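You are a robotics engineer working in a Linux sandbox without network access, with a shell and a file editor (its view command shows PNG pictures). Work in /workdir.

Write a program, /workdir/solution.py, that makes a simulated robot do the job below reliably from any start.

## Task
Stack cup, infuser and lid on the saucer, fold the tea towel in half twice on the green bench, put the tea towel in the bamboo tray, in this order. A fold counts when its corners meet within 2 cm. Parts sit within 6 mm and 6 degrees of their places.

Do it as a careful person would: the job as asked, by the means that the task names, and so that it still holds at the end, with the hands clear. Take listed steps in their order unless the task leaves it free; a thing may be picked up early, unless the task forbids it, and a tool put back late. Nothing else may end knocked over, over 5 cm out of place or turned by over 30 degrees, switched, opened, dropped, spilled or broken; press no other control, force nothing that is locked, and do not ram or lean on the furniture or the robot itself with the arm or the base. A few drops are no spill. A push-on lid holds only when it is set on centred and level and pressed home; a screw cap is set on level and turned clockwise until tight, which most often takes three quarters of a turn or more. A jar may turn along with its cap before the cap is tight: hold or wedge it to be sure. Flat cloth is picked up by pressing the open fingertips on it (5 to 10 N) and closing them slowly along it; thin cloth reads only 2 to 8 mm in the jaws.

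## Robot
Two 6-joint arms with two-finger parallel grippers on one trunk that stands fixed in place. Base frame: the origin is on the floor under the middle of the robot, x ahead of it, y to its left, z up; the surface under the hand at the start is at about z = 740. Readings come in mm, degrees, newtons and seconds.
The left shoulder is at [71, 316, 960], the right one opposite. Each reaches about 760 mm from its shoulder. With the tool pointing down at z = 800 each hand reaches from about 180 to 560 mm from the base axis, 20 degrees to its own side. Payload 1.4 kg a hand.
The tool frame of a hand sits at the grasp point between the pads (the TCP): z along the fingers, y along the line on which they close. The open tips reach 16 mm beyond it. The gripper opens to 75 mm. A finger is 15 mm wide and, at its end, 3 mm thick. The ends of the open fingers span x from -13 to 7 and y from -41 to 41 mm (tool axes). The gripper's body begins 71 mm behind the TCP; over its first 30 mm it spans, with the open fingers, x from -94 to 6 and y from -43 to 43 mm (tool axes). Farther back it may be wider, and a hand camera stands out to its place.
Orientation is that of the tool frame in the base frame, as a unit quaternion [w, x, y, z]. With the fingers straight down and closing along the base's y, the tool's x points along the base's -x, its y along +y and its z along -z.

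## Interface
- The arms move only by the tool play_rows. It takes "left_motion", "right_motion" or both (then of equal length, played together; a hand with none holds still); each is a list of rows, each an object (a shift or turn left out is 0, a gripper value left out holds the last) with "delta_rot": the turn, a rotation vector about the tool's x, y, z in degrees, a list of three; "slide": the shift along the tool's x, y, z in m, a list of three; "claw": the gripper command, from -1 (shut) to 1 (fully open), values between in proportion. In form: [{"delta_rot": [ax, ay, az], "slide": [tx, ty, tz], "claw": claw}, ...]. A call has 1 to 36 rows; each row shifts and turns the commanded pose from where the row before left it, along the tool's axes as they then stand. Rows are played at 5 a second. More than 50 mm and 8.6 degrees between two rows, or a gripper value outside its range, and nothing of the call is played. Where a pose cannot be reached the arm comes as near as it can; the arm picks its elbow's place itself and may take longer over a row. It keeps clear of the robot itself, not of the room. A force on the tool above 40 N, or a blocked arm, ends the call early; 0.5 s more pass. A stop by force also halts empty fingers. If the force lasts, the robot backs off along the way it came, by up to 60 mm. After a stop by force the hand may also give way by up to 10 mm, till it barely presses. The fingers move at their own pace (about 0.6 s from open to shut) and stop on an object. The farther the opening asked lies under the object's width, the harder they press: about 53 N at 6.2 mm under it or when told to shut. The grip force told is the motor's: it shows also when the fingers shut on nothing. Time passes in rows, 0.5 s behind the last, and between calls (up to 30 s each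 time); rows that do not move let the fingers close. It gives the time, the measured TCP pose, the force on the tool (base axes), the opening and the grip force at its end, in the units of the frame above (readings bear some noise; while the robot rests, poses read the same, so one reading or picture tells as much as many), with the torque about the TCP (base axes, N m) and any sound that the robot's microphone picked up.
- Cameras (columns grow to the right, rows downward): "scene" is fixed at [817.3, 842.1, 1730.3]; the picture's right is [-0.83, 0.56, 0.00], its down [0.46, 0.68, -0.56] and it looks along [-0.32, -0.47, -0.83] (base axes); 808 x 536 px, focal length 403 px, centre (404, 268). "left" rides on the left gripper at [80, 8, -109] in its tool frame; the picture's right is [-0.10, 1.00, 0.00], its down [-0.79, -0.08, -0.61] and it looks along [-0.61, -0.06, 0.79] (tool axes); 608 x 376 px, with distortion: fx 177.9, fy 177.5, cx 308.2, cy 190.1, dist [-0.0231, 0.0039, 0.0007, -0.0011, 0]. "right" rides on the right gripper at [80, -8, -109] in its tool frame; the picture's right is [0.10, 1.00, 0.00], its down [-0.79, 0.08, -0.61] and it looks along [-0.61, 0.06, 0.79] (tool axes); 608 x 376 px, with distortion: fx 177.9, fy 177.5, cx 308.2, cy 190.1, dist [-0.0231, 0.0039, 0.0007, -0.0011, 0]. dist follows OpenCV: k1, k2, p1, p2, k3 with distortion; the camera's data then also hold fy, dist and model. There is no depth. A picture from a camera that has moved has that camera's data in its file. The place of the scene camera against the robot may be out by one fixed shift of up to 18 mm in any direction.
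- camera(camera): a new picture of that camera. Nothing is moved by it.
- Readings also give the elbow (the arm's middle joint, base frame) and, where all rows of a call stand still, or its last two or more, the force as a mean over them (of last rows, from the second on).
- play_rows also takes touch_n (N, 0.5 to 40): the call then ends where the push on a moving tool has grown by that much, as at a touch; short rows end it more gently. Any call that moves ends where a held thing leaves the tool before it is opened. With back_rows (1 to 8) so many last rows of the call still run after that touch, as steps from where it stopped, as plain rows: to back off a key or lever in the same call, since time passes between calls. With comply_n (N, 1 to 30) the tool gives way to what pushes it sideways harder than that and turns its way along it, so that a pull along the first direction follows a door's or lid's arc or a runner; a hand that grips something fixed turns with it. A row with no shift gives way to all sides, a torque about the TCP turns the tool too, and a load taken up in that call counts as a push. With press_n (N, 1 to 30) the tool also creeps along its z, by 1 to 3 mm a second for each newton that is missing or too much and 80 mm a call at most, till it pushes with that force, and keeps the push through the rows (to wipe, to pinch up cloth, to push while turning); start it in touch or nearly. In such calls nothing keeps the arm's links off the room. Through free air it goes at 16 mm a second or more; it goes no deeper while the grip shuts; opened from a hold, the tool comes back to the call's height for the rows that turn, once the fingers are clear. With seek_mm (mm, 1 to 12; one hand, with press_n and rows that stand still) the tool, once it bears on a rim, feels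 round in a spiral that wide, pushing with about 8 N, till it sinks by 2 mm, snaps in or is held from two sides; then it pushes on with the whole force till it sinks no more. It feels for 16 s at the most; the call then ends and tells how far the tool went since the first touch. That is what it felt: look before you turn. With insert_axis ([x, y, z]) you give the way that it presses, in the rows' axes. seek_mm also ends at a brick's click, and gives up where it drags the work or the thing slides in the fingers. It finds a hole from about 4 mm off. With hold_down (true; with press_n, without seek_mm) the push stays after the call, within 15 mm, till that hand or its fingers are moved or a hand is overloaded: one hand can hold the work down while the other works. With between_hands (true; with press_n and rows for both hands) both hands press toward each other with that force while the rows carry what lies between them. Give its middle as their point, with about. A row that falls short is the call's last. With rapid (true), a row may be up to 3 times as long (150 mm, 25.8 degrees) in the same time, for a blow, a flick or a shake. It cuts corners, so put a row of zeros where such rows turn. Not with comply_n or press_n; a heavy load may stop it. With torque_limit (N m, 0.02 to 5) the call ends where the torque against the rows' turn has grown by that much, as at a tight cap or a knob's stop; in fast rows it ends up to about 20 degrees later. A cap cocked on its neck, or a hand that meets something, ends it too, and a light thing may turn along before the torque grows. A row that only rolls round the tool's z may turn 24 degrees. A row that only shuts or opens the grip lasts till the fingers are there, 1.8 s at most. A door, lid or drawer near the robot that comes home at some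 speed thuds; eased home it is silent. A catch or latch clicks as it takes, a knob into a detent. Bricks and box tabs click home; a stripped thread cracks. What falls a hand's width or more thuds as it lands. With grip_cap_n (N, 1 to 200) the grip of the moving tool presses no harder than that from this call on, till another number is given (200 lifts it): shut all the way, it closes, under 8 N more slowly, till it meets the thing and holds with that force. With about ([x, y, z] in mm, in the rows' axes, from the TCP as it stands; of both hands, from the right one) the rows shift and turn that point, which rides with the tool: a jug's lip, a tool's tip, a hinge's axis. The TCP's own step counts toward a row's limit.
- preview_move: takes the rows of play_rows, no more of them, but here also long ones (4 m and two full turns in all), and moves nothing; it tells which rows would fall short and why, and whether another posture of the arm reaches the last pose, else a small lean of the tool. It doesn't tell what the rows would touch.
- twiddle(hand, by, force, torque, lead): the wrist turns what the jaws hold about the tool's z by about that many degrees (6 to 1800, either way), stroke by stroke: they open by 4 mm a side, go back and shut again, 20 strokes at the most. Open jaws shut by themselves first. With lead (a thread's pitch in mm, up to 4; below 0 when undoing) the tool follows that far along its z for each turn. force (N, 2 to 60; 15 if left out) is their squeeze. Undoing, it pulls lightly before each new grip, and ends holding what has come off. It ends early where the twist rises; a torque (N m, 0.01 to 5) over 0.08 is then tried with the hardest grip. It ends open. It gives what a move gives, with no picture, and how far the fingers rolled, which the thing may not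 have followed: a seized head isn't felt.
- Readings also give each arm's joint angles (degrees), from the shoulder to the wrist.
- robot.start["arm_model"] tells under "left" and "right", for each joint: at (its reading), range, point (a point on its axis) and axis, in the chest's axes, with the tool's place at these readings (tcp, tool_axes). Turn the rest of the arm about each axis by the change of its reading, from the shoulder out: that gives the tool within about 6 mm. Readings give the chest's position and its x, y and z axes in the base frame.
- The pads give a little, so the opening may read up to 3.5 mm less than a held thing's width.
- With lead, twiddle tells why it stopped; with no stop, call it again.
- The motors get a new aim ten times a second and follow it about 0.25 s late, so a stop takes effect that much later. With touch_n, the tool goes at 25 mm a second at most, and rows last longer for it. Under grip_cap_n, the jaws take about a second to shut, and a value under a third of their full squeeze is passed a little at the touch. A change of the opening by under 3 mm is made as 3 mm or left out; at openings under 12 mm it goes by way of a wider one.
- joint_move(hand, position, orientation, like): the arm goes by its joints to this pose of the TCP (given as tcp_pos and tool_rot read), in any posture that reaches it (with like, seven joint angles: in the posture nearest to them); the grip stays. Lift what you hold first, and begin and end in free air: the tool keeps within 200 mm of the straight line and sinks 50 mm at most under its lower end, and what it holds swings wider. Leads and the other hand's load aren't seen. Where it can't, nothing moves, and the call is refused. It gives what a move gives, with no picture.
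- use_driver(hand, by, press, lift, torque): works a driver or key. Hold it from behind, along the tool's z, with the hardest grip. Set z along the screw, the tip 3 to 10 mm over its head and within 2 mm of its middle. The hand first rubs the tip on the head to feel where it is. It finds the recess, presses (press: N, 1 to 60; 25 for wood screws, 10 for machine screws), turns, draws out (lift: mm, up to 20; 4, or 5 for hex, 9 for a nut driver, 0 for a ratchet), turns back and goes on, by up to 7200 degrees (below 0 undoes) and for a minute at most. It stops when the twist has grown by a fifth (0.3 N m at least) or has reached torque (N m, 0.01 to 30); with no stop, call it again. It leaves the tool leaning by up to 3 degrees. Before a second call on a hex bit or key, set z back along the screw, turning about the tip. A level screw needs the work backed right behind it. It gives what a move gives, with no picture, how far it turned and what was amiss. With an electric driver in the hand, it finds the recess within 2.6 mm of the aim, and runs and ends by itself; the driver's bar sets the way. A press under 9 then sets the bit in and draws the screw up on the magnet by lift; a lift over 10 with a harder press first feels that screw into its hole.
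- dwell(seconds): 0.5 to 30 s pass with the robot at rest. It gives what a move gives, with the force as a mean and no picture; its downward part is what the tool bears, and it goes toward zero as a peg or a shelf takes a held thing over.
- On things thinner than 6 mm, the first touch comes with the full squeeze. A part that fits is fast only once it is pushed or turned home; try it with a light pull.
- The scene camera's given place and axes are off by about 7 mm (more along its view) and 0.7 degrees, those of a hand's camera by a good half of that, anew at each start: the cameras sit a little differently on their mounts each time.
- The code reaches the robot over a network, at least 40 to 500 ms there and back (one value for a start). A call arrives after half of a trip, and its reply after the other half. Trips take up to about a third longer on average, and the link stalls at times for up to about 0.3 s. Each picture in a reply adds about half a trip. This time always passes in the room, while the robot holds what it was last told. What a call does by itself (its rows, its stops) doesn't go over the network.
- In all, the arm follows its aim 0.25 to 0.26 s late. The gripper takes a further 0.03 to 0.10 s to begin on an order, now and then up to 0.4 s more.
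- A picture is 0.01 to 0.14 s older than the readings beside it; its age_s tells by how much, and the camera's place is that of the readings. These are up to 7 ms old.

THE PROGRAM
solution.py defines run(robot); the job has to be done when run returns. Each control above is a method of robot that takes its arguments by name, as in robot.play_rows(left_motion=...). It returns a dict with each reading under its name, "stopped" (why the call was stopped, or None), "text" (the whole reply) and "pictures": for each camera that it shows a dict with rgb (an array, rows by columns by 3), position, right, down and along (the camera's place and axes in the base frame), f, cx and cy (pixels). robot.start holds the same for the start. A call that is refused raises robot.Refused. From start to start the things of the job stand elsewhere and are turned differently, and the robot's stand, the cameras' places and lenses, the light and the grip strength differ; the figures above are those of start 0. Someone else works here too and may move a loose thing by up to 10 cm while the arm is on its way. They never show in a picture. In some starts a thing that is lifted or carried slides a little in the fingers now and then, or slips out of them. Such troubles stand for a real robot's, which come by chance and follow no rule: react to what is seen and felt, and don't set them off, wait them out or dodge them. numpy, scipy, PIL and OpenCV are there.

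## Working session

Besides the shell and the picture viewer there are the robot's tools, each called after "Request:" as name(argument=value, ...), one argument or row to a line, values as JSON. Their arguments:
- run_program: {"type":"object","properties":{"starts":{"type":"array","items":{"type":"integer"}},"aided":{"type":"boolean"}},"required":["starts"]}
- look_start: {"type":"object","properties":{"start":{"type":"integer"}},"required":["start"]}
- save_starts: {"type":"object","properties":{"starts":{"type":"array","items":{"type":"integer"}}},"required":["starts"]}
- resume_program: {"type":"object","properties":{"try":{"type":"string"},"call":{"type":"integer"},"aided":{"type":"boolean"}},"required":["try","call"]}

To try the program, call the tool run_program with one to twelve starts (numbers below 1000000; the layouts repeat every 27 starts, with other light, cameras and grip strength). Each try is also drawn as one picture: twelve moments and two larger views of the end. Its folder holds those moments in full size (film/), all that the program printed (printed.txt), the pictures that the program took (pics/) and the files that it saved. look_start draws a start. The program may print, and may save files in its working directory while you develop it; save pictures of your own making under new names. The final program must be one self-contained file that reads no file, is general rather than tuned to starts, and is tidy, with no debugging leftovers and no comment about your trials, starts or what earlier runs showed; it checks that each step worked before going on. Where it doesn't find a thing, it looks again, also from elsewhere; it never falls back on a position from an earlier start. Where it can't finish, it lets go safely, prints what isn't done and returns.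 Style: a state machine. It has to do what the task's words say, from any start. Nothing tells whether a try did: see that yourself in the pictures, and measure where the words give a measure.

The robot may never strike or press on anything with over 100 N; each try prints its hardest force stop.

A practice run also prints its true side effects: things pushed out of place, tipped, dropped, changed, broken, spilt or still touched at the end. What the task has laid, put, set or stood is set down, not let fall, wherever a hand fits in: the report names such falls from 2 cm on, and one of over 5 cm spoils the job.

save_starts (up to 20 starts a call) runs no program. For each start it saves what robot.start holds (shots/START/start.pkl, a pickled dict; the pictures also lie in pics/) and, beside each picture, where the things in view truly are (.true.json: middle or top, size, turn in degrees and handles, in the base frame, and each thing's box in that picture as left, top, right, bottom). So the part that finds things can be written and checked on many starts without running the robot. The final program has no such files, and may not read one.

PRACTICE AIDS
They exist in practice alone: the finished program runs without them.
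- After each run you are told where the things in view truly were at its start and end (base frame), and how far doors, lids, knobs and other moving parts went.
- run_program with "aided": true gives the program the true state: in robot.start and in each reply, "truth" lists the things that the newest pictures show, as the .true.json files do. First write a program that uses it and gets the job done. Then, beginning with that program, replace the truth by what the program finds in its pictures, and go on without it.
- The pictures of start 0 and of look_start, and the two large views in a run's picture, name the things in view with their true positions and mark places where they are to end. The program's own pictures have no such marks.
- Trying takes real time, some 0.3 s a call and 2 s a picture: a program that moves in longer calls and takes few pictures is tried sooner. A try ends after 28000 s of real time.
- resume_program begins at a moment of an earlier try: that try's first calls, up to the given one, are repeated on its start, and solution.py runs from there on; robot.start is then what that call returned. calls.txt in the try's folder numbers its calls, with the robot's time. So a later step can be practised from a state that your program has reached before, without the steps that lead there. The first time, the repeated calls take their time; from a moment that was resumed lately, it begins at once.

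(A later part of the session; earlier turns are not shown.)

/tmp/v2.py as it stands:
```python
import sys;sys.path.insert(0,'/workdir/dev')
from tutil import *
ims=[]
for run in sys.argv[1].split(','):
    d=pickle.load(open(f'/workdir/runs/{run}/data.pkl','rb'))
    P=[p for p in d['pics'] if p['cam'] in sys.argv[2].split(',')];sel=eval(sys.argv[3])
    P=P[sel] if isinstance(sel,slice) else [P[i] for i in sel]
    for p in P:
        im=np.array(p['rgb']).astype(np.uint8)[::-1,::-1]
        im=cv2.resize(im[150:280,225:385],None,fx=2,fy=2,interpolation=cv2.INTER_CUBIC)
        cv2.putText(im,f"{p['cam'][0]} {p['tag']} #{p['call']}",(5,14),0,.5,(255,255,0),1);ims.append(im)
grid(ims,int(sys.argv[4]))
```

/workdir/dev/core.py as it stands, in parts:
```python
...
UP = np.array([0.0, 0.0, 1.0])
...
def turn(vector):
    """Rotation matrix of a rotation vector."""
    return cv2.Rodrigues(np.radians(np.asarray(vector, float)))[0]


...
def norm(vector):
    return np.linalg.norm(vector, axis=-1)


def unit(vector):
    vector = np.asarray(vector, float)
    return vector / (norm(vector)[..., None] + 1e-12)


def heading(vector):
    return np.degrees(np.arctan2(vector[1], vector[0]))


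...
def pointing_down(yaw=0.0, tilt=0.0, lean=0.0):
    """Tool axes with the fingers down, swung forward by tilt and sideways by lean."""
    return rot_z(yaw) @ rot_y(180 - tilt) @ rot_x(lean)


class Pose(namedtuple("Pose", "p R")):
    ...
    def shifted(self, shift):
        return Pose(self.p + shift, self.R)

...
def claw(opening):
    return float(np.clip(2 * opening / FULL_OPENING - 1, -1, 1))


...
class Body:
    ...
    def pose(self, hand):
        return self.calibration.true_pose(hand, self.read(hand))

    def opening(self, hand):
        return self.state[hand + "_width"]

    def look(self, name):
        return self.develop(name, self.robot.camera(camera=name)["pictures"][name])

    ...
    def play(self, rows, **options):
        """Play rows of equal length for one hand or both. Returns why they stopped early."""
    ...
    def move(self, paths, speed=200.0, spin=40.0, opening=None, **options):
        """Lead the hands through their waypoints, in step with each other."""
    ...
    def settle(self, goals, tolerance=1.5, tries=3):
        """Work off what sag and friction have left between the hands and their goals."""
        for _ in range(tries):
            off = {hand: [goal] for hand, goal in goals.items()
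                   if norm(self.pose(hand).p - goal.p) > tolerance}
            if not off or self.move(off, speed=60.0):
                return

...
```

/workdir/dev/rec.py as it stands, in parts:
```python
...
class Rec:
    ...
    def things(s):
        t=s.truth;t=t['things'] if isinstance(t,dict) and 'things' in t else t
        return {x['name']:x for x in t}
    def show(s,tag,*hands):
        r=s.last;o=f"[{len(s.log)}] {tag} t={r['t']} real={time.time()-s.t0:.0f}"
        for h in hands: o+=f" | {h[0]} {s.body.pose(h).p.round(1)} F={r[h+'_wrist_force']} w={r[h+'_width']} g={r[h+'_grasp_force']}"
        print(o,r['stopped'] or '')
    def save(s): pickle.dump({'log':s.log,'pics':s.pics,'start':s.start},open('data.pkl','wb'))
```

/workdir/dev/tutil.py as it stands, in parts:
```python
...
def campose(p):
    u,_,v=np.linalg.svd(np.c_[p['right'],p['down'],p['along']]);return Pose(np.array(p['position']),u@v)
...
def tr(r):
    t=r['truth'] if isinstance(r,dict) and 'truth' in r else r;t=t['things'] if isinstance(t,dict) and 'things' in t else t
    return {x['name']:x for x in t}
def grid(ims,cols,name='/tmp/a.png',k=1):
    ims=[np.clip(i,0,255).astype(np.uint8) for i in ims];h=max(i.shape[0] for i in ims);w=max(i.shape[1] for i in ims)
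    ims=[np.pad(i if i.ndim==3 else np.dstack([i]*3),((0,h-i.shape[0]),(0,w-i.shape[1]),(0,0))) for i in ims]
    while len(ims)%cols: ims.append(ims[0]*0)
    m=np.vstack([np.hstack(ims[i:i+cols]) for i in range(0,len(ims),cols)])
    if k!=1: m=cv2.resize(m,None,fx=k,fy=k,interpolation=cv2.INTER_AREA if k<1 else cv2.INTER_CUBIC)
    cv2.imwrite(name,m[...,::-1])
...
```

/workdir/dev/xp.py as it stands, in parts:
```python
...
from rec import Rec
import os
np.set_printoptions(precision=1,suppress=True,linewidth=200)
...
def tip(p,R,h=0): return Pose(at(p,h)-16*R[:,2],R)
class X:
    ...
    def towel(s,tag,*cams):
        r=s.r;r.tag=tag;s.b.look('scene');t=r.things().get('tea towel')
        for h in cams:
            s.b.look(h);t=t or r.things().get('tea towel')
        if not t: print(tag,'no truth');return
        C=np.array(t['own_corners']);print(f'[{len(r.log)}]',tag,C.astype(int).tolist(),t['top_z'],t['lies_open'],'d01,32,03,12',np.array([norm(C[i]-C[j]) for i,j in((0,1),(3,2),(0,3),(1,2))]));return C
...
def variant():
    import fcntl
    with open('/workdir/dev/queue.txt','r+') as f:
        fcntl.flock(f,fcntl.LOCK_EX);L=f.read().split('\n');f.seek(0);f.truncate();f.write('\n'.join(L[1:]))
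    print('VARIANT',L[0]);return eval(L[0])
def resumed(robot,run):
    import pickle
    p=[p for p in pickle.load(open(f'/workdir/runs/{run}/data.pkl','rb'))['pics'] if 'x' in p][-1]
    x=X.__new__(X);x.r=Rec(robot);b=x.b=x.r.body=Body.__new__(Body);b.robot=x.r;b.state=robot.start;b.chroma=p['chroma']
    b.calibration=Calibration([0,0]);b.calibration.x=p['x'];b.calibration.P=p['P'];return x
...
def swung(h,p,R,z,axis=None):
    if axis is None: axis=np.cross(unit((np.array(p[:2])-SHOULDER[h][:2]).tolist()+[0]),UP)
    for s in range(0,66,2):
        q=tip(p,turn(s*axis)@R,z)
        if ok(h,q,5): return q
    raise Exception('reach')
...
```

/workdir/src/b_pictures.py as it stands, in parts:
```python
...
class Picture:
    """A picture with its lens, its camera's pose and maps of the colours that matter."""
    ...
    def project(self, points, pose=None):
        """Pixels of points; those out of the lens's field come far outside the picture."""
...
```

View /tmp/a.png

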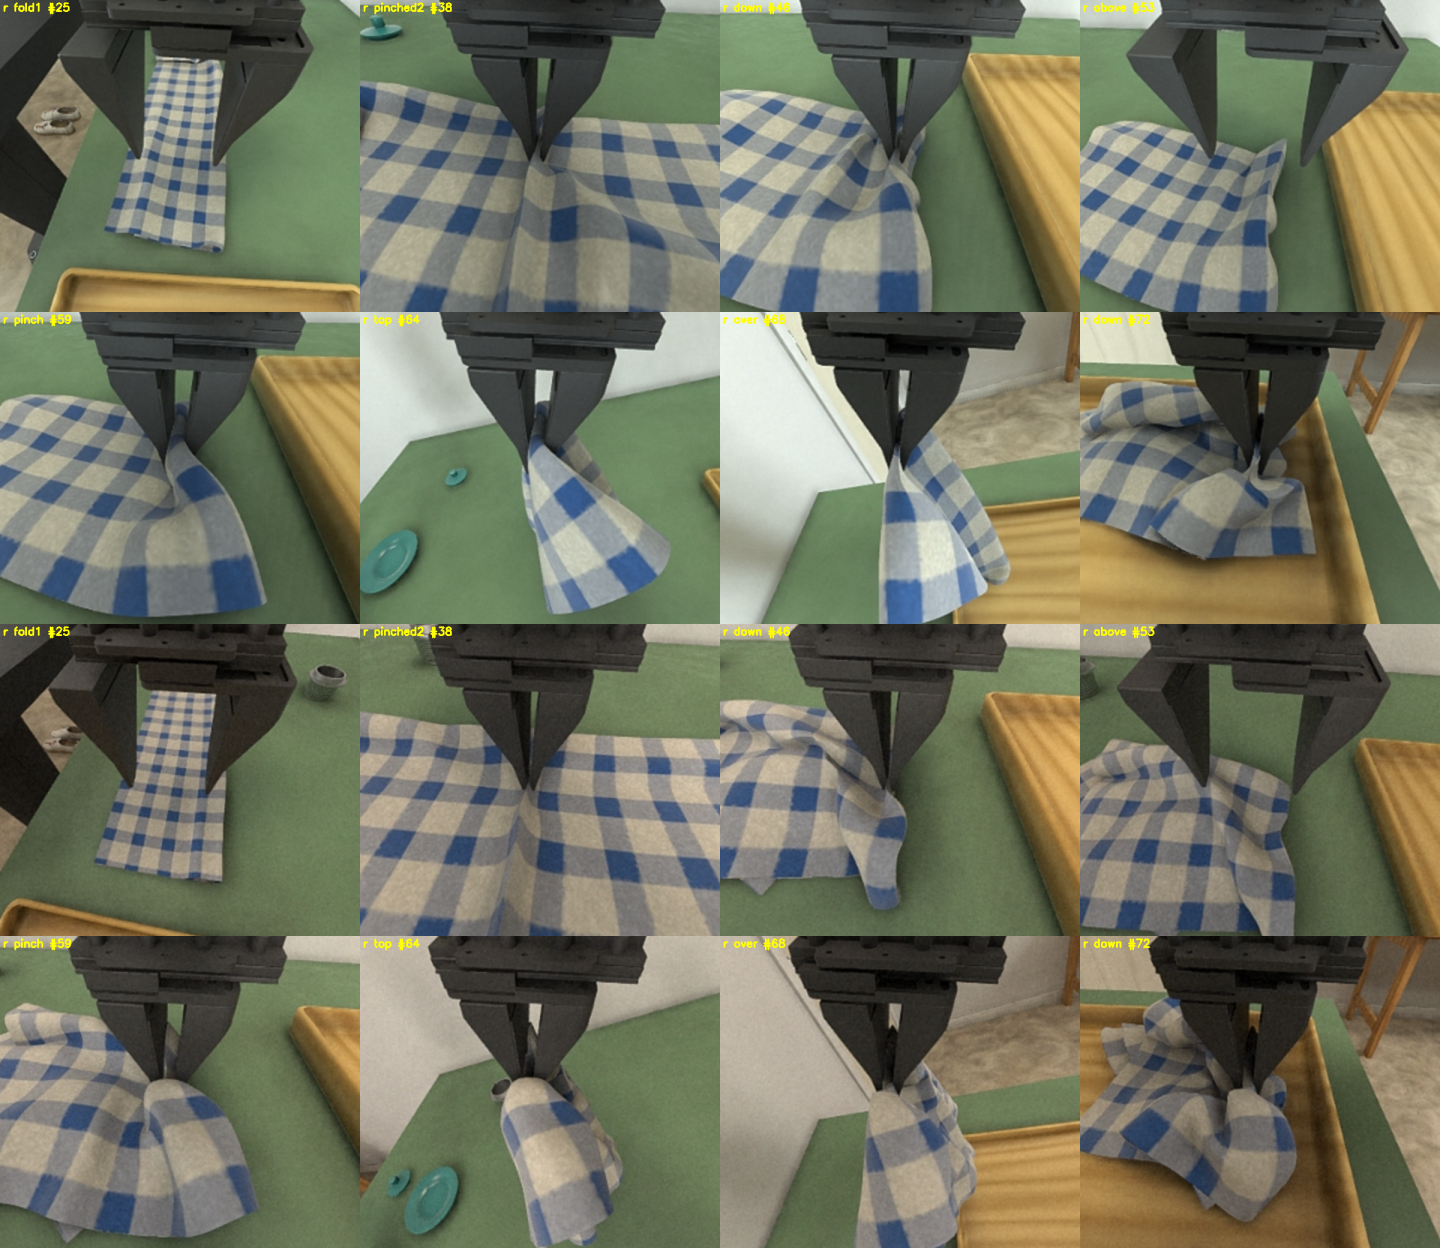

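```bash
cd /workdir; which gcc cc g++ clang tcc
cat > dev/queue.txt <<'E'
[(-150,35,75,7,20,10),(0,78,75,7,20,10),(150,35,75,14,20,10),(-75,78,75,14,20,25),(75,35,75,4,20,25)]
[(-150,35,50,14,14,0),(0,78,75,7,3,10),(150,35,75,7,40,0),(-75,35,50,7,14,30),(75,78,75,4,20,0)]
E
cat > solution.py <<'E'
import sys;sys.path.insert(0,'/workdir/dev')
from xp import *
def run(robot):
    x=resumed(robot,'008_start0');b,r=x.b,x.r;V=variant()
    try:
        C=x.towel('start');A=(C[0]+C[1])/2;B=(C[2]+C[3])/2;ey=unit(B-A);ey[2]=0;ex=np.cross(ey,UP);yaw=heading(ex);L=norm(B-A)
        b.move({'right':[Pose(np.array([380,-300,900.]),pointing_down(0,20))],'left':[Pose(np.array([430,330,900.]),pointing_down(yaw,15))]})
        for v,u,W,F,n,tl in V:
            h='left' if v>-10 else 'right';tag=r.tag=f'v{v} u{u} W{W} F{F} n{n} t{tl}'
            G=tip((A+B)/2+u*ex+v*ey,pointing_down(yaw,tl));home=b.pose(h)
            b.move({h:[G.shifted(70*UP),G.shifted(12*UP)]},opening=W);b.move({h:[G.shifted(4*UP)]},speed=40)
            ax={'insert_axis':(-UP@G.R).tolist()}
            b.play({h:[{}]*6},press_n=F,**ax);print(tag,'M',r.last[h+'_moment'],end=' ');t0=r.last['t']
            for k in range(4):
                w=b.opening(h);st=b.play({h:[{'claw':claw(o),'delta_rot':[0,0,.02*(-1)**i]} for i,o in enumerate(np.linspace(w,0,max(2,int(n*w/W))+1)[1:])]+[{}]*2},press_n=F,**ax)
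                print('w',b.opening(h),'g',r.last[h+'_grasp_force'],(st or '')[:45],end=' ')
                if not st: break
            print('dt',round(r.last['t']-t0,1))
            b.move({h:[G.shifted(30*UP)]},speed=80);b.look(h);C1=np.array(r.things()['tea towel']['own_corners']);print('   lifted w',b.opening(h),'shrink T,U',round(norm(C[0]-C[3])-norm(C1[0]-C1[3])),round(norm(C[1]-C[2])-norm(C1[1]-C1[2])),'real',round(time.time()-r.t0))
            b.move({h:[G.shifted(3*UP)]},speed=80)
            b.play({h:[{}]*2+[{'claw':claw(o),'delta_rot':[0,0,.02*(-1)**i]} for i,o in enumerate(np.linspace(5,W,8))]},press_n=5,**ax)
            b.move({h:[G.shifted(70*UP),home]});b.look(h);C=np.array(r.things()['tea towel']['own_corners']);print('   after',norm(C[0]-C[3]).round(),norm(C[1]-C[2]).round())
    finally: r.save()
E
sed -i 's/^import os$/import os,time/' dev/xp.py
```

```text
which: no gcc in (/usr/local/sbin:/usr/local/bin:/usr/sbin:/usr/bin:/sbin:/bin)
which: no cc in (/usr/local/sbin:/usr/local/bin:/usr/sbin:/usr/bin:/sbin:/bin)
which: no g++ in (/usr/local/sbin:/usr/local/bin:/usr/sbin:/usr/bin:/sbin:/bin)
which: no clang in (/usr/local/sbin:/usr/local/bin:/usr/sbin:/usr/bin:/sbin:/bin)
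which: no tcc in (/usr/local/sbin:/usr/local/bin:/usr/sbin:/usr/bin:/sbin:/bin)
```

Request:
resume_program(
  try="008_start0",
  call=34,
  aided=true,
)

```text
start 0: the program ran to its end; ended at 176 s after 53 calls; force stops 0; side effects: none; picture: runs/012_start0/film.png
truly, at the start (base frame, mm): saucer middle [477.0, 398.0, 748.0], turned -87.0 degrees; infuser cup middle [308.0, 425.0, 776.0], turned 109.0 degrees; steel infuser middle [432.0, 558.0, 769.0], turned 110.0 degrees; cup lid middle [693.0, 327.0, 755.0], turned -67.0 degrees; tea towel middle [421.0, 46.0, 741.0], its own corners [[256.0, -173.0, 741.0], [566.0, -190.0, 741.0], [589.0, 267.0, 741.0], [275.0, 281.0, 743.0]], 99% lying open; green bench top [595.0, 50.0, 740.0], turned -90.0 degrees; linen tray top [445.0, -320.0, 745.0], turned -90.0 degrees; bamboo tray middle [445.0, -320.0, 755.0], turned -90.0 degrees
truly, at the end (base frame, mm): saucer middle [477.0, 398.0, 748.0], turned -87.0 degrees; infuser cup middle [308.0, 425.0, 776.0], turned 109.0 degrees; steel infuser middle [432.0, 558.0, 769.0], turned 110.0 degrees; cup lid middle [693.0, 327.0, 755.0], turned -67.0 degrees; tea towel middle [433.0, 39.0, 745.0], its own corners [[357.0, -152.0, 741.0], [363.0, -155.0, 741.0], [359.0, 242.0, 743.0], [363.0, 231.0, 743.0]], 44% lying open; green bench top [595.0, 50.0, 740.0], turned -90.0 degrees; linen tray top [445.0, -320.0, 745.0], turned -90.0 degrees; bamboo tray middle [445.0, -320.0, 755.0], turned -90.0 degrees
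VARIANT [(-150,35,75,7,20,10),(0,78,75,7,20,10),(150,35,75,14,20,10),(-75,78,75,14,20,25),(75,35,75,4,20,25)]
[1] start [[356, -178, 742], [361, -179, 741], [381, 279, 741], [374, 276, 745]] 768.0 0.51 d01,32,03,12 [  5.2   8.6 454.4 458.4]
v-150 u35 W75 F7 n20 t10 M [0.04, 0.03, 0.01] w 12.2 g 0.4 stopped in row 17 (right hand): the held thin w 3.6 g 53.0  dt 9.7
   lifted w 3.6 shrink T,U 87 82 real 69
   after 407.0 426.0
v0 u78 W75 F7 n20 t10 M [0.33, 0.1, -0.02] w 2.9 g 53.7  dt 7.3
   lifted w 2.9 shrink T,U 30 19 real 158
   after 397.0 425.0
v150 u35 W75 F14 n20 t10 M [-0.09, 0.0, 0.03] w 3.4 g 52.9  dt 5.3
   lifted w 3.4 shrink T,U 1 25 real 223
   after 395.0 410.0
v-75 u78 W75 F14 n20 t25 M [0.07, 0.04, 0.03] w 3.1 g 53.2  dt 5.7
   lifted w 3.1 shrink T,U 20 17 real 313
   after 380.0 398.0
v75 u35 W75 F4 n20 t25 M [0.05, 0.07, -0.02] w 3.1 g 22.5  dt 10.1
   lifted w 3.1 shrink T,U 31 34 real 406
   after 383.0 397.0
```

Request:
resume_program(
  try="008_start0",
  call=34,
  aided=true,
)

```text
start 0: the program ran to its end; ended at 178 s after 55 calls; force stops 0; side effects: none; picture: runs/013_start0/film.png
truly, at the start (base frame, mm): saucer middle [477.0, 398.0, 748.0], turned -87.0 degrees; infuser cup middle [308.0, 425.0, 776.0], turned 109.0 degrees; steel infuser middle [432.0, 558.0, 769.0], turned 110.0 degrees; cup lid middle [693.0, 327.0, 755.0], turned -67.0 degrees; tea towel middle [421.0, 46.0, 741.0], its own corners [[256.0, -173.0, 741.0], [566.0, -190.0, 741.0], [589.0, 267.0, 741.0], [275.0, 281.0, 743.0]], 99% lying open; green bench top [595.0, 50.0, 740.0], turned -90.0 degrees; linen tray top [445.0, -320.0, 745.0], turned -90.0 degrees; bamboo tray middle [445.0, -320.0, 755.0], turned -90.0 degrees
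truly, at the end (base frame, mm): saucer middle [477.0, 398.0, 748.0], turned -87.0 degrees; infuser cup middle [308.0, 425.0, 776.0], turned 109.0 degrees; steel infuser middle [432.0, 558.0, 769.0], turned 110.0 degrees; cup lid middle [693.0, 327.0, 755.0], turned -67.0 degrees; tea towel middle [429.0, 54.0, 745.0], its own corners [[338.0, -130.0, 742.0], [343.0, -133.0, 741.0], [368.0, 263.0, 741.0], [362.0, 256.0, 745.0]], 46% lying open; green bench top [595.0, 50.0, 740.0], turned -90.0 degrees; linen tray top [445.0, -320.0, 745.0], turned -90.0 degrees; bamboo tray middle [445.0, -320.0, 755.0], turned -90.0 degrees
VARIANT [(-150,35,50,14,14,0),(0,78,75,7,3,10),(150,35,75,7,40,0),(-75,35,50,7,14,30),(75,78,75,4,20,0)]
[1] start [[356, -178, 742], [361, -179, 741], [381, 279, 741], [374, 276, 745]] 768.0 0.51 d01,32,03,12 [  5.2   8.6 454.4 458.4]
v-150 u35 W50 F14 n14 t0 M [0.02, -0.06, 0.02] w 34.6 g 0.7 stopped in row 4 (right hand): the held thing w 3.6 g 19.2  dt 10.6
   lifted w 3.4 shrink T,U 63 47 real 67
   after 424.0 424.0
v0 u78 W75 F7 n3 t10 M [-0.06, 0.02, 0.04] w 8.6 g 39.5  dt 3.1
   lifted w 7.0 shrink T,U 35 30 real 130
   after 421.0 426.0
v150 u35 W75 F7 n40 t0 M [0.23, -0.05, -0.03] w 23.1 g 2.6 stopped in row 27 (left hand): the held thing w 3.4 g 18.6  dt 14.4
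   lifted w 3.4 shrink T,U 33 27 real 239
   after 419.0 425.0
v-75 u35 W50 F7 n14 t30 M [-0.04, 0.0, 0.0] w 7.5 g 0.6 stopped in row 11 (right hand): the held thin w 2.9 g 52.4  dt 7.1
   lifted w 2.9 shrink T,U 30 33 real 320
   after 396.0 399.0
v75 u78 W75 F4 n20 t0 M [-0.02, 0.02, 0.0] w 3.1 g 37.6  dt 5.3
   lifted w 3.1 shrink T,U 25 18 real 391
   after 387.0 397.0
```

```bash
cd /workdir; python3 /tmp/v2.py 012_start0,013_start0 left,right 'slice(0,None,2)' 5
```

```text
(no output)
```

View /tmp/a.png

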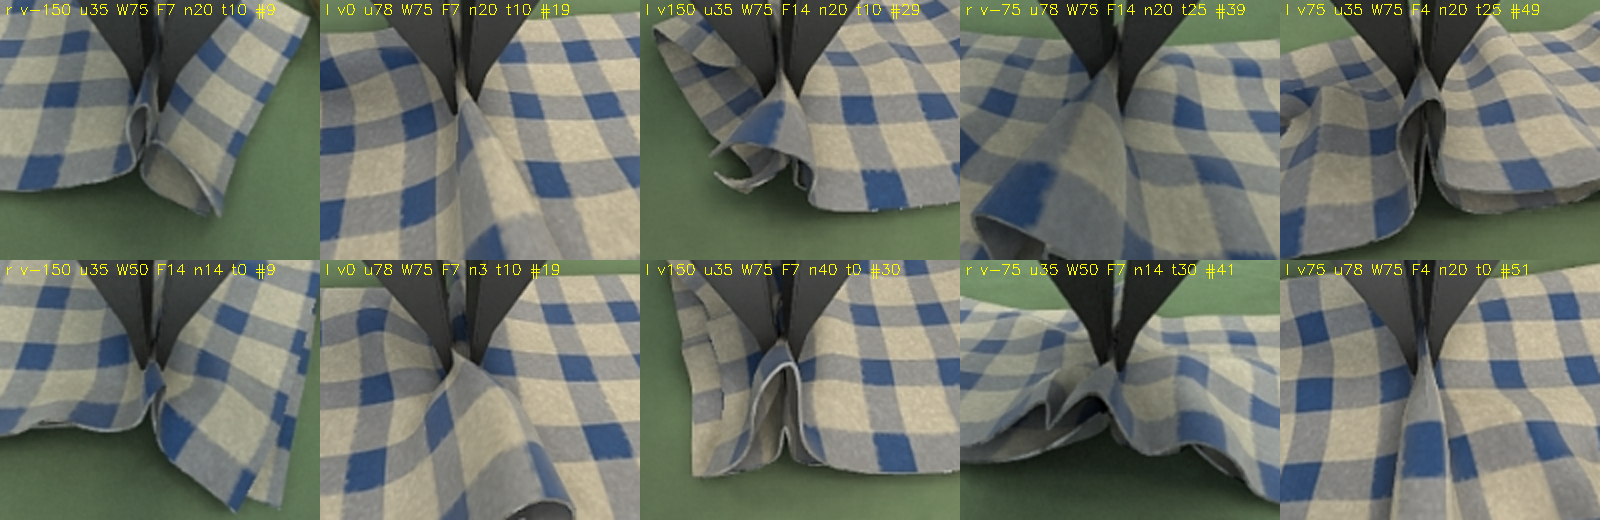

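```bash
cd /workdir
cat >> dev/xp.py <<'E'
def squeeze(b,H,goal,step,**k):
    for _ in range(5):
        w={h:b.opening(h) for h in H};n=max(2,int(max(abs(v-goal) for v in w.values())/step))
        st=b.play({h:[{'claw':claw(o),'delta_rot':[0,0,.02*(-1)**i]} for i,o in enumerate(np.linspace(w[h],goal,n+1)[1:])]+[{}]*2 for h in H},**k)
        if not st: break
def pinch2(x,G,W=75,F=7,step=3.75,above=60):
    b,r=x.b,x.r;H=list(G);up=lambda d:{h:G[h].shifted(d*UP) for h in H}
    b.move({h:[up(above)[h],up(12)[h]] for h in H},opening=W);b.settle(up(10),1.0);b.move({h:[up(4)[h]] for h in H},speed=40)
    ax={'insert_axis':(-UP@G[H[0]].R).tolist()}
    b.play({h:[{}]*6 for h in H},press_n=F,**ax);p0={h:b.pose(h).p for h in H};M=[r.last[h+'_moment'] for h in H]
    squeeze(b,H,0,step,press_n=F,**ax)
    print('pinch off',[(p0[h]-G[h].p).round(1).tolist() for h in H],'drift',[(b.pose(h).p-p0[h]).round(1).tolist() for h in H],'M',M,'w',[b.opening(h) for h in H],'g',[r.last[h+'_grasp_force'] for h in H])
def laypath(hang,low=12,drag=25):
    """(run,height) for tips; hang = cloth below the tips"""
    return [(0,hang+28),(95,hang-12),(95+.35*hang,.68*hang),(95+.62*hang,.33*hang),(95+.8*hang,low+4),(95+.8*hang+drag,low)]
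E
cat > dev/queue.txt <<'E'
dict(u=40,tl=10)
dict(u=60,tl=10)
dict(u=80,tl=10)
E
cat > solution.py <<'E'
import sys;sys.path.insert(0,'/workdir/dev')
from xp import *
def run(robot):
    x=resumed(robot,'008_start0');b,r=x.b,x.r;V=variant()
    try:
        C=x.towel('start');A=(C[0]+C[1])/2;B=(C[2]+C[3])/2;ey=unit(B-A);ey[2]=0;ex=np.cross(ey,UP);yaw=heading(ex);L=norm(B-A)
        h='right'
        b.move({'left':[Pose(np.array([330,400,920.]),pointing_down(-40,20))],'right':[Pose(np.array([400,-50,900.]),pointing_down(yaw,10))]})
        m=(A+B)/2+V['u']*ex;R=pointing_down(yaw,V['tl'])
        pinch2(x,{h:tip(m,R)});C=x.towel('pinched',h);print('leaves',(C-b.pose(h).p)@ey)
        P=lambda v,z,l=0:swung(h,m+v*ey,turn(l*ex)@R,z,ex)
        b.move({h:[P(0,70)]},speed=100);C=x.towel('mid',h);print('leaves',(C-b.pose(h).p)@ey)
        path=laypath(200);v0=-170+path[-1][0]
        b.move({h:[P(30,150),P(v0,path[0][1])]},speed=100);r.show('top',h);x.towel('top',h)
        b.move({h:[P(v0-u,z,25) for u,z in path[1:]]},speed=100);r.show('down',h);x.towel('down',h)
        squeeze(b,[h],50,10);end=b.pose(h)
        b.move({h:[end.shifted(40*UP-25*ey),end.shifted(120*UP)]},speed=150);r.show('up',h)
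        C=x.towel('fold2',h)
    finally: r.save()
E
```

```text
(no output)
```

Request:
resume_program(
  try="008_start0",
  call=34,
  aided=true,
)

```text
start 0: the program ran to its end; ended at 85 s after 24 calls; force stops 0; side effects: none; picture: runs/014_start0/film.png
truly, at the start (base frame, mm): saucer middle [477.0, 398.0, 748.0], turned -87.0 degrees; infuser cup middle [308.0, 425.0, 776.0], turned 109.0 degrees; steel infuser middle [432.0, 558.0, 769.0], turned 110.0 degrees; cup lid middle [693.0, 327.0, 755.0], turned -67.0 degrees; tea towel middle [421.0, 46.0, 741.0], its own corners [[256.0, -173.0, 741.0], [566.0, -190.0, 741.0], [589.0, 267.0, 741.0], [275.0, 281.0, 743.0]], 99% lying open; green bench top [595.0, 50.0, 740.0], turned -90.0 degrees; linen tray top [445.0, -320.0, 745.0], turned -90.0 degrees; bamboo tray middle [445.0, -320.0, 755.0], turned -90.0 degrees
truly, at the end (base frame, mm): saucer middle [477.0, 398.0, 748.0], turned -87.0 degrees; infuser cup middle [308.0, 425.0, 776.0], turned 109.0 degrees; steel infuser middle [432.0, 558.0, 769.0], turned 110.0 degrees; cup lid middle [693.0, 327.0, 755.0], turned -67.0 degrees; tea towel middle [416.0, -23.0, 747.0], its own corners [[340.0, 69.0, 741.0], [353.0, 79.0, 742.0], [315.0, 71.0, 741.0], [313.0, 59.0, 744.0]], 25% lying open; green bench top [595.0, 50.0, 740.0], turned -90.0 degrees; linen tray top [445.0, -320.0, 745.0], turned -90.0 degrees; bamboo tray middle [445.0, -320.0, 755.0], turned -90.0 degrees
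VARIANT dict(u=40,tl=10)
[1] start [[356, -178, 742], [361, -179, 741], [381, 279, 741], [374, 276, 745]] 768.0 0.51 d01,32,03,12 [  5.2   8.6 454.4 458.4]
pinch off [[1.3, 1.3, 3.1]] drift [[-0.3, -0.9, -0.3]] M [[-0.31, 0.07, -0.03]] w [4.7] g [39.2]
[11] pinched [[338, -140, 743], [341, -141, 741], [348, 240, 741], [341, 233, 745]] 768.0 0.44 d01,32,03,12 [  3.7  10.7 373.  381.1]
leaves [-191.4 -192.3  188.6  181.4]
[14] mid [[335, -121, 743], [339, -122, 741], [341, 222, 741], [333, 215, 745]] 825.0 0.41 d01,32,03,12 [  4.6  11.4 336.  344. ]
leaves [-171.7 -172.6  171.2  163.9]
[15] top t=71.6 real=75 | r [409.7 146.2 978.4] F=[-3.3, -3.5, -0.8] w=4.7 g=39.1 
[17] top [[349, 130, 773], [357, 135, 770], [324, 149, 780], [345, 201, 790]] 985.0 0.08 d01,32,03,12 [ 9.9 57.  73.1 37.2]
[18] down t=78.0 real=104 | r [ 397.3 -119.6  767.4] F=[0.0, 0.8, 0.8] w=4.7 g=38.6 
[20] down [[340, 69, 741], [353, 78, 742], [315, 71, 741], [313, 59, 744]] 776.0 0.24 d01,32,03,12 [15.8 12.5 28.9 38.7]
[22] up t=83.9 real=126 | r [ 394.8 -118.   885.4] F=[-2.4, -1.1, -1.2] w=49.7 g=0.0 
[24] fold2 [[340, 69, 741], [353, 79, 742], [315, 71, 741], [313, 59, 744]] 773.0 0.25 d01,32,03,12 [16.4 12.5 28.9 38.8]
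```

Request:
resume_program(
  try="008_start0",
  call=34,
  aided=true,
)

```text
start 0: the program ran to its end; ended at 94 s after 24 calls; force stops 0; side effects: none; picture: runs/015_start0/film.png
truly, at the start (base frame, mm): saucer middle [477.0, 398.0, 748.0], turned -87.0 degrees; infuser cup middle [308.0, 425.0, 776.0], turned 109.0 degrees; steel infuser middle [432.0, 558.0, 769.0], turned 110.0 degrees; cup lid middle [693.0, 327.0, 755.0], turned -67.0 degrees; tea towel middle [421.0, 46.0, 741.0], its own corners [[256.0, -173.0, 741.0], [566.0, -190.0, 741.0], [589.0, 267.0, 741.0], [275.0, 281.0, 743.0]], 99% lying open; green bench top [595.0, 50.0, 740.0], turned -90.0 degrees; linen tray top [445.0, -320.0, 745.0], turned -90.0 degrees; bamboo tray middle [445.0, -320.0, 755.0], turned -90.0 degrees
truly, at the end (base frame, mm): saucer middle [477.0, 398.0, 748.0], turned -87.0 degrees; infuser cup middle [308.0, 425.0, 776.0], turned 109.0 degrees; steel infuser middle [432.0, 558.0, 769.0], turned 110.0 degrees; cup lid middle [693.0, 327.0, 755.0], turned -67.0 degrees; tea towel middle [432.0, -29.0, 749.0], its own corners [[376.0, 66.0, 741.0], [378.0, 70.0, 742.0], [337.0, 79.0, 741.0], [344.0, 76.0, 744.0]], 27% lying open; green bench top [595.0, 50.0, 740.0], turned -90.0 degrees; linen tray top [445.0, -320.0, 745.0], turned -90.0 degrees; bamboo tray middle [445.0, -320.0, 755.0], turned -90.0 degrees
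VARIANT dict(u=60,tl=10)
[1] start [[356, -178, 742], [361, -179, 741], [381, 279, 741], [374, 276, 745]] 768.0 0.51 d01,32,03,12 [  5.2   8.6 454.4 458.4]
pinch off [[0.3, 0.5, 2.9]] drift [[0.5, -1.4, 0.0]] M [[-0.13, -0.01, -0.02]] w [3.1] g [23.2]
[11] pinched [[347, -143, 742], [351, -144, 741], [368, 250, 741], [358, 235, 745]] 774.0 0.44 d01,32,03,12 [  4.2  18.5 378.2 394.4]
leaves [-192.5 -193.4  201.   185.6]
[14] mid [[347, -123, 742], [351, -124, 741], [364, 236, 741], [354, 221, 745]] 829.0 0.4 d01,32,03,12 [  4.2  18.5 344.1 360.2]
leaves [-173.  -173.9  186.3  170.9]
[15] top t=76.3 real=88 | r [429.7 144.7 976.8] F=[-2.6, -2.4, -2.3] w=3.1 g=22.2 
[17] top [[389, 124, 764], [388, 125, 765], [346, 149, 773], [351, 165, 780]] 988.0 0.07 d01,32,03,12 [ 1.7 18.2 58.1 49. ]
[18] down t=82.6 real=115 | r [ 418.8 -120.5  770.8] F=[-1.0, 0.0, 0.4] w=3.1 g=22.9 
[20] down [[376, 65, 741], [378, 70, 742], [337, 79, 741], [344, 75, 744]] 780.0 0.26 d01,32,03,12 [ 5.5  8.6 33.7 42. ]
[22] up t=92.7 real=139 | r [ 417.3 -122.4  887.9] F=[0.1, -0.6, -1.8] w=50.2 g=0.0 
[24] fold2 [[376, 66, 741], [378, 70, 742], [337, 79, 741], [344, 76, 744]] 772.0 0.27 d01,32,03,12 [ 4.6  8.2 33.7 42. ]
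```

Request:
resume_program(
  try="008_start0",
  call=34,
  aided=true,
)

```text
start 0: the program ran to its end; ended at 98 s after 25 calls; force stops 0; side effects: none; picture: runs/016_start0/film.png
truly, at the start (base frame, mm): saucer middle [477.0, 398.0, 748.0], turned -87.0 degrees; infuser cup middle [308.0, 425.0, 776.0], turned 109.0 degrees; steel infuser middle [432.0, 558.0, 769.0], turned 110.0 degrees; cup lid middle [693.0, 327.0, 755.0], turned -67.0 degrees; tea towel middle [421.0, 46.0, 741.0], its own corners [[256.0, -173.0, 741.0], [566.0, -190.0, 741.0], [589.0, 267.0, 741.0], [275.0, 281.0, 743.0]], 99% lying open; green bench top [595.0, 50.0, 740.0], turned -90.0 degrees; linen tray top [445.0, -320.0, 745.0], turned -90.0 degrees; bamboo tray middle [445.0, -320.0, 755.0], turned -90.0 degrees
truly, at the end (base frame, mm): saucer middle [477.0, 398.0, 748.0], turned -87.0 degrees; infuser cup middle [308.0, 425.0, 776.0], turned 109.0 degrees; steel infuser middle [432.0, 558.0, 769.0], turned 110.0 degrees; cup lid middle [693.0, 327.0, 755.0], turned -67.0 degrees; tea towel middle [438.0, -24.0, 749.0], its own corners [[390.0, 80.0, 741.0], [385.0, 82.0, 742.0], [389.0, 121.0, 741.0], [368.0, 89.0, 747.0]], 26% lying open; green bench top [595.0, 50.0, 740.0], turned -90.0 degrees; linen tray top [445.0, -320.0, 745.0], turned -90.0 degrees; bamboo tray middle [445.0, -320.0, 755.0], turned -90.0 degrees
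VARIANT dict(u=80,tl=10)
[1] start [[356, -178, 742], [361, -179, 741], [381, 279, 741], [374, 276, 745]] 768.0 0.51 d01,32,03,12 [  5.2   8.6 454.4 458.4]
pinch off [[0.4, 0.0, 2.7]] drift [[-0.6, -2.5, 0.1]] M [[-0.2, 0.04, -0.03]] w [3.6] g [17.6]
[12] pinched [[357, -149, 742], [360, -150, 741], [381, 254, 741], [372, 240, 745]] 784.0 0.43 d01,32,03,12 [  3.3  17.1 389.3 404.5]
leaves [-196.5 -197.4  207.1  192.8]
[15] mid [[359, -119, 742], [362, -120, 741], [379, 242, 741], [371, 227, 745]] 832.0 0.4 d01,32,03,12 [  3.3  17.5 346.2 362.4]
leaves [-169.8 -170.7  191.7  176.4]
[16] top t=84.7 real=137 | r [450.4 142.  973.3] F=[5.9, 4.0, 0.7] w=3.1 g=15.5 
[18] top [[394, 149, 754], [389, 148, 757], [386, 174, 741], [377, 174, 761]] 980.0 0.08 d01,32,03,12 [ 5.9 21.9 31.  30.7]
[19] down t=90.9 real=164 | r [ 437.3 -121.5  769.4] F=[3.5, 2.0, -0.2] w=3.4 g=15.7 
[21] down [[390, 80, 741], [385, 82, 742], [389, 121, 741], [368, 89, 747]] 782.0 0.25 d01,32,03,12 [ 5.5 38.7 24.5 39.2]
[23] up t=97.1 real=184 | r [ 435.2 -122.9  887.6] F=[0.1, -0.2, -1.9] w=50.2 g=0.0 
[25] fold2 [[390, 80, 741], [385, 82, 742], [389, 121, 741], [368, 89, 747]] 783.0 0.26 d01,32,03,12 [ 5.5 38.7 24.5 39.2]
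```

```bash
cd /workdir; cat > /tmp/v3.py <<'E'
import sys;sys.path.insert(0,'/workdir/dev')
from tutil import *
ims=[]
for run in sys.argv[1].split(','):
    d=pickle.load(open(f'/workdir/runs/{run}/data.pkl','rb'))
    for item in sys.argv[2].split(','):
        cam,tag=item.split(':')
        p=[p for p in d['pics'] if p['cam'][0]==cam and p['tag']==tag][-1];im=np.array(p['rgb']).astype(np.uint8)
        if cam=='s':
            t=tr(p['truth']).get('tea towel');c=Picture(p,campose(p)).project(np.array([t['centre']]))[0].astype(int) if t else np.array([400,268])
            im=np.pad(im,((100,100),(100,100),(0,0)))[c[1]+40:c[1]+160,c[0]+30:c[0]+170];im=cv2.resize(im,(364,312),interpolation=cv2.INTER_CUBIC)
        else: im=cv2.resize(im[::-1,::-1][116:376,150:454],(364,312),interpolation=cv2.INTER_CUBIC)
        cv2.putText(im,f"{run[:3]} {cam} {tag}",(5,14),0,.5,(255,255,0),1);ims.append(im)
grid(ims,len(sys.argv[2].split(',')))
E
python3 /tmp/v3.py 014_start0,015_start0,016_start0 r:mid,r:top,s:top,r:down,r:fold2
```

```text
(no output)
```

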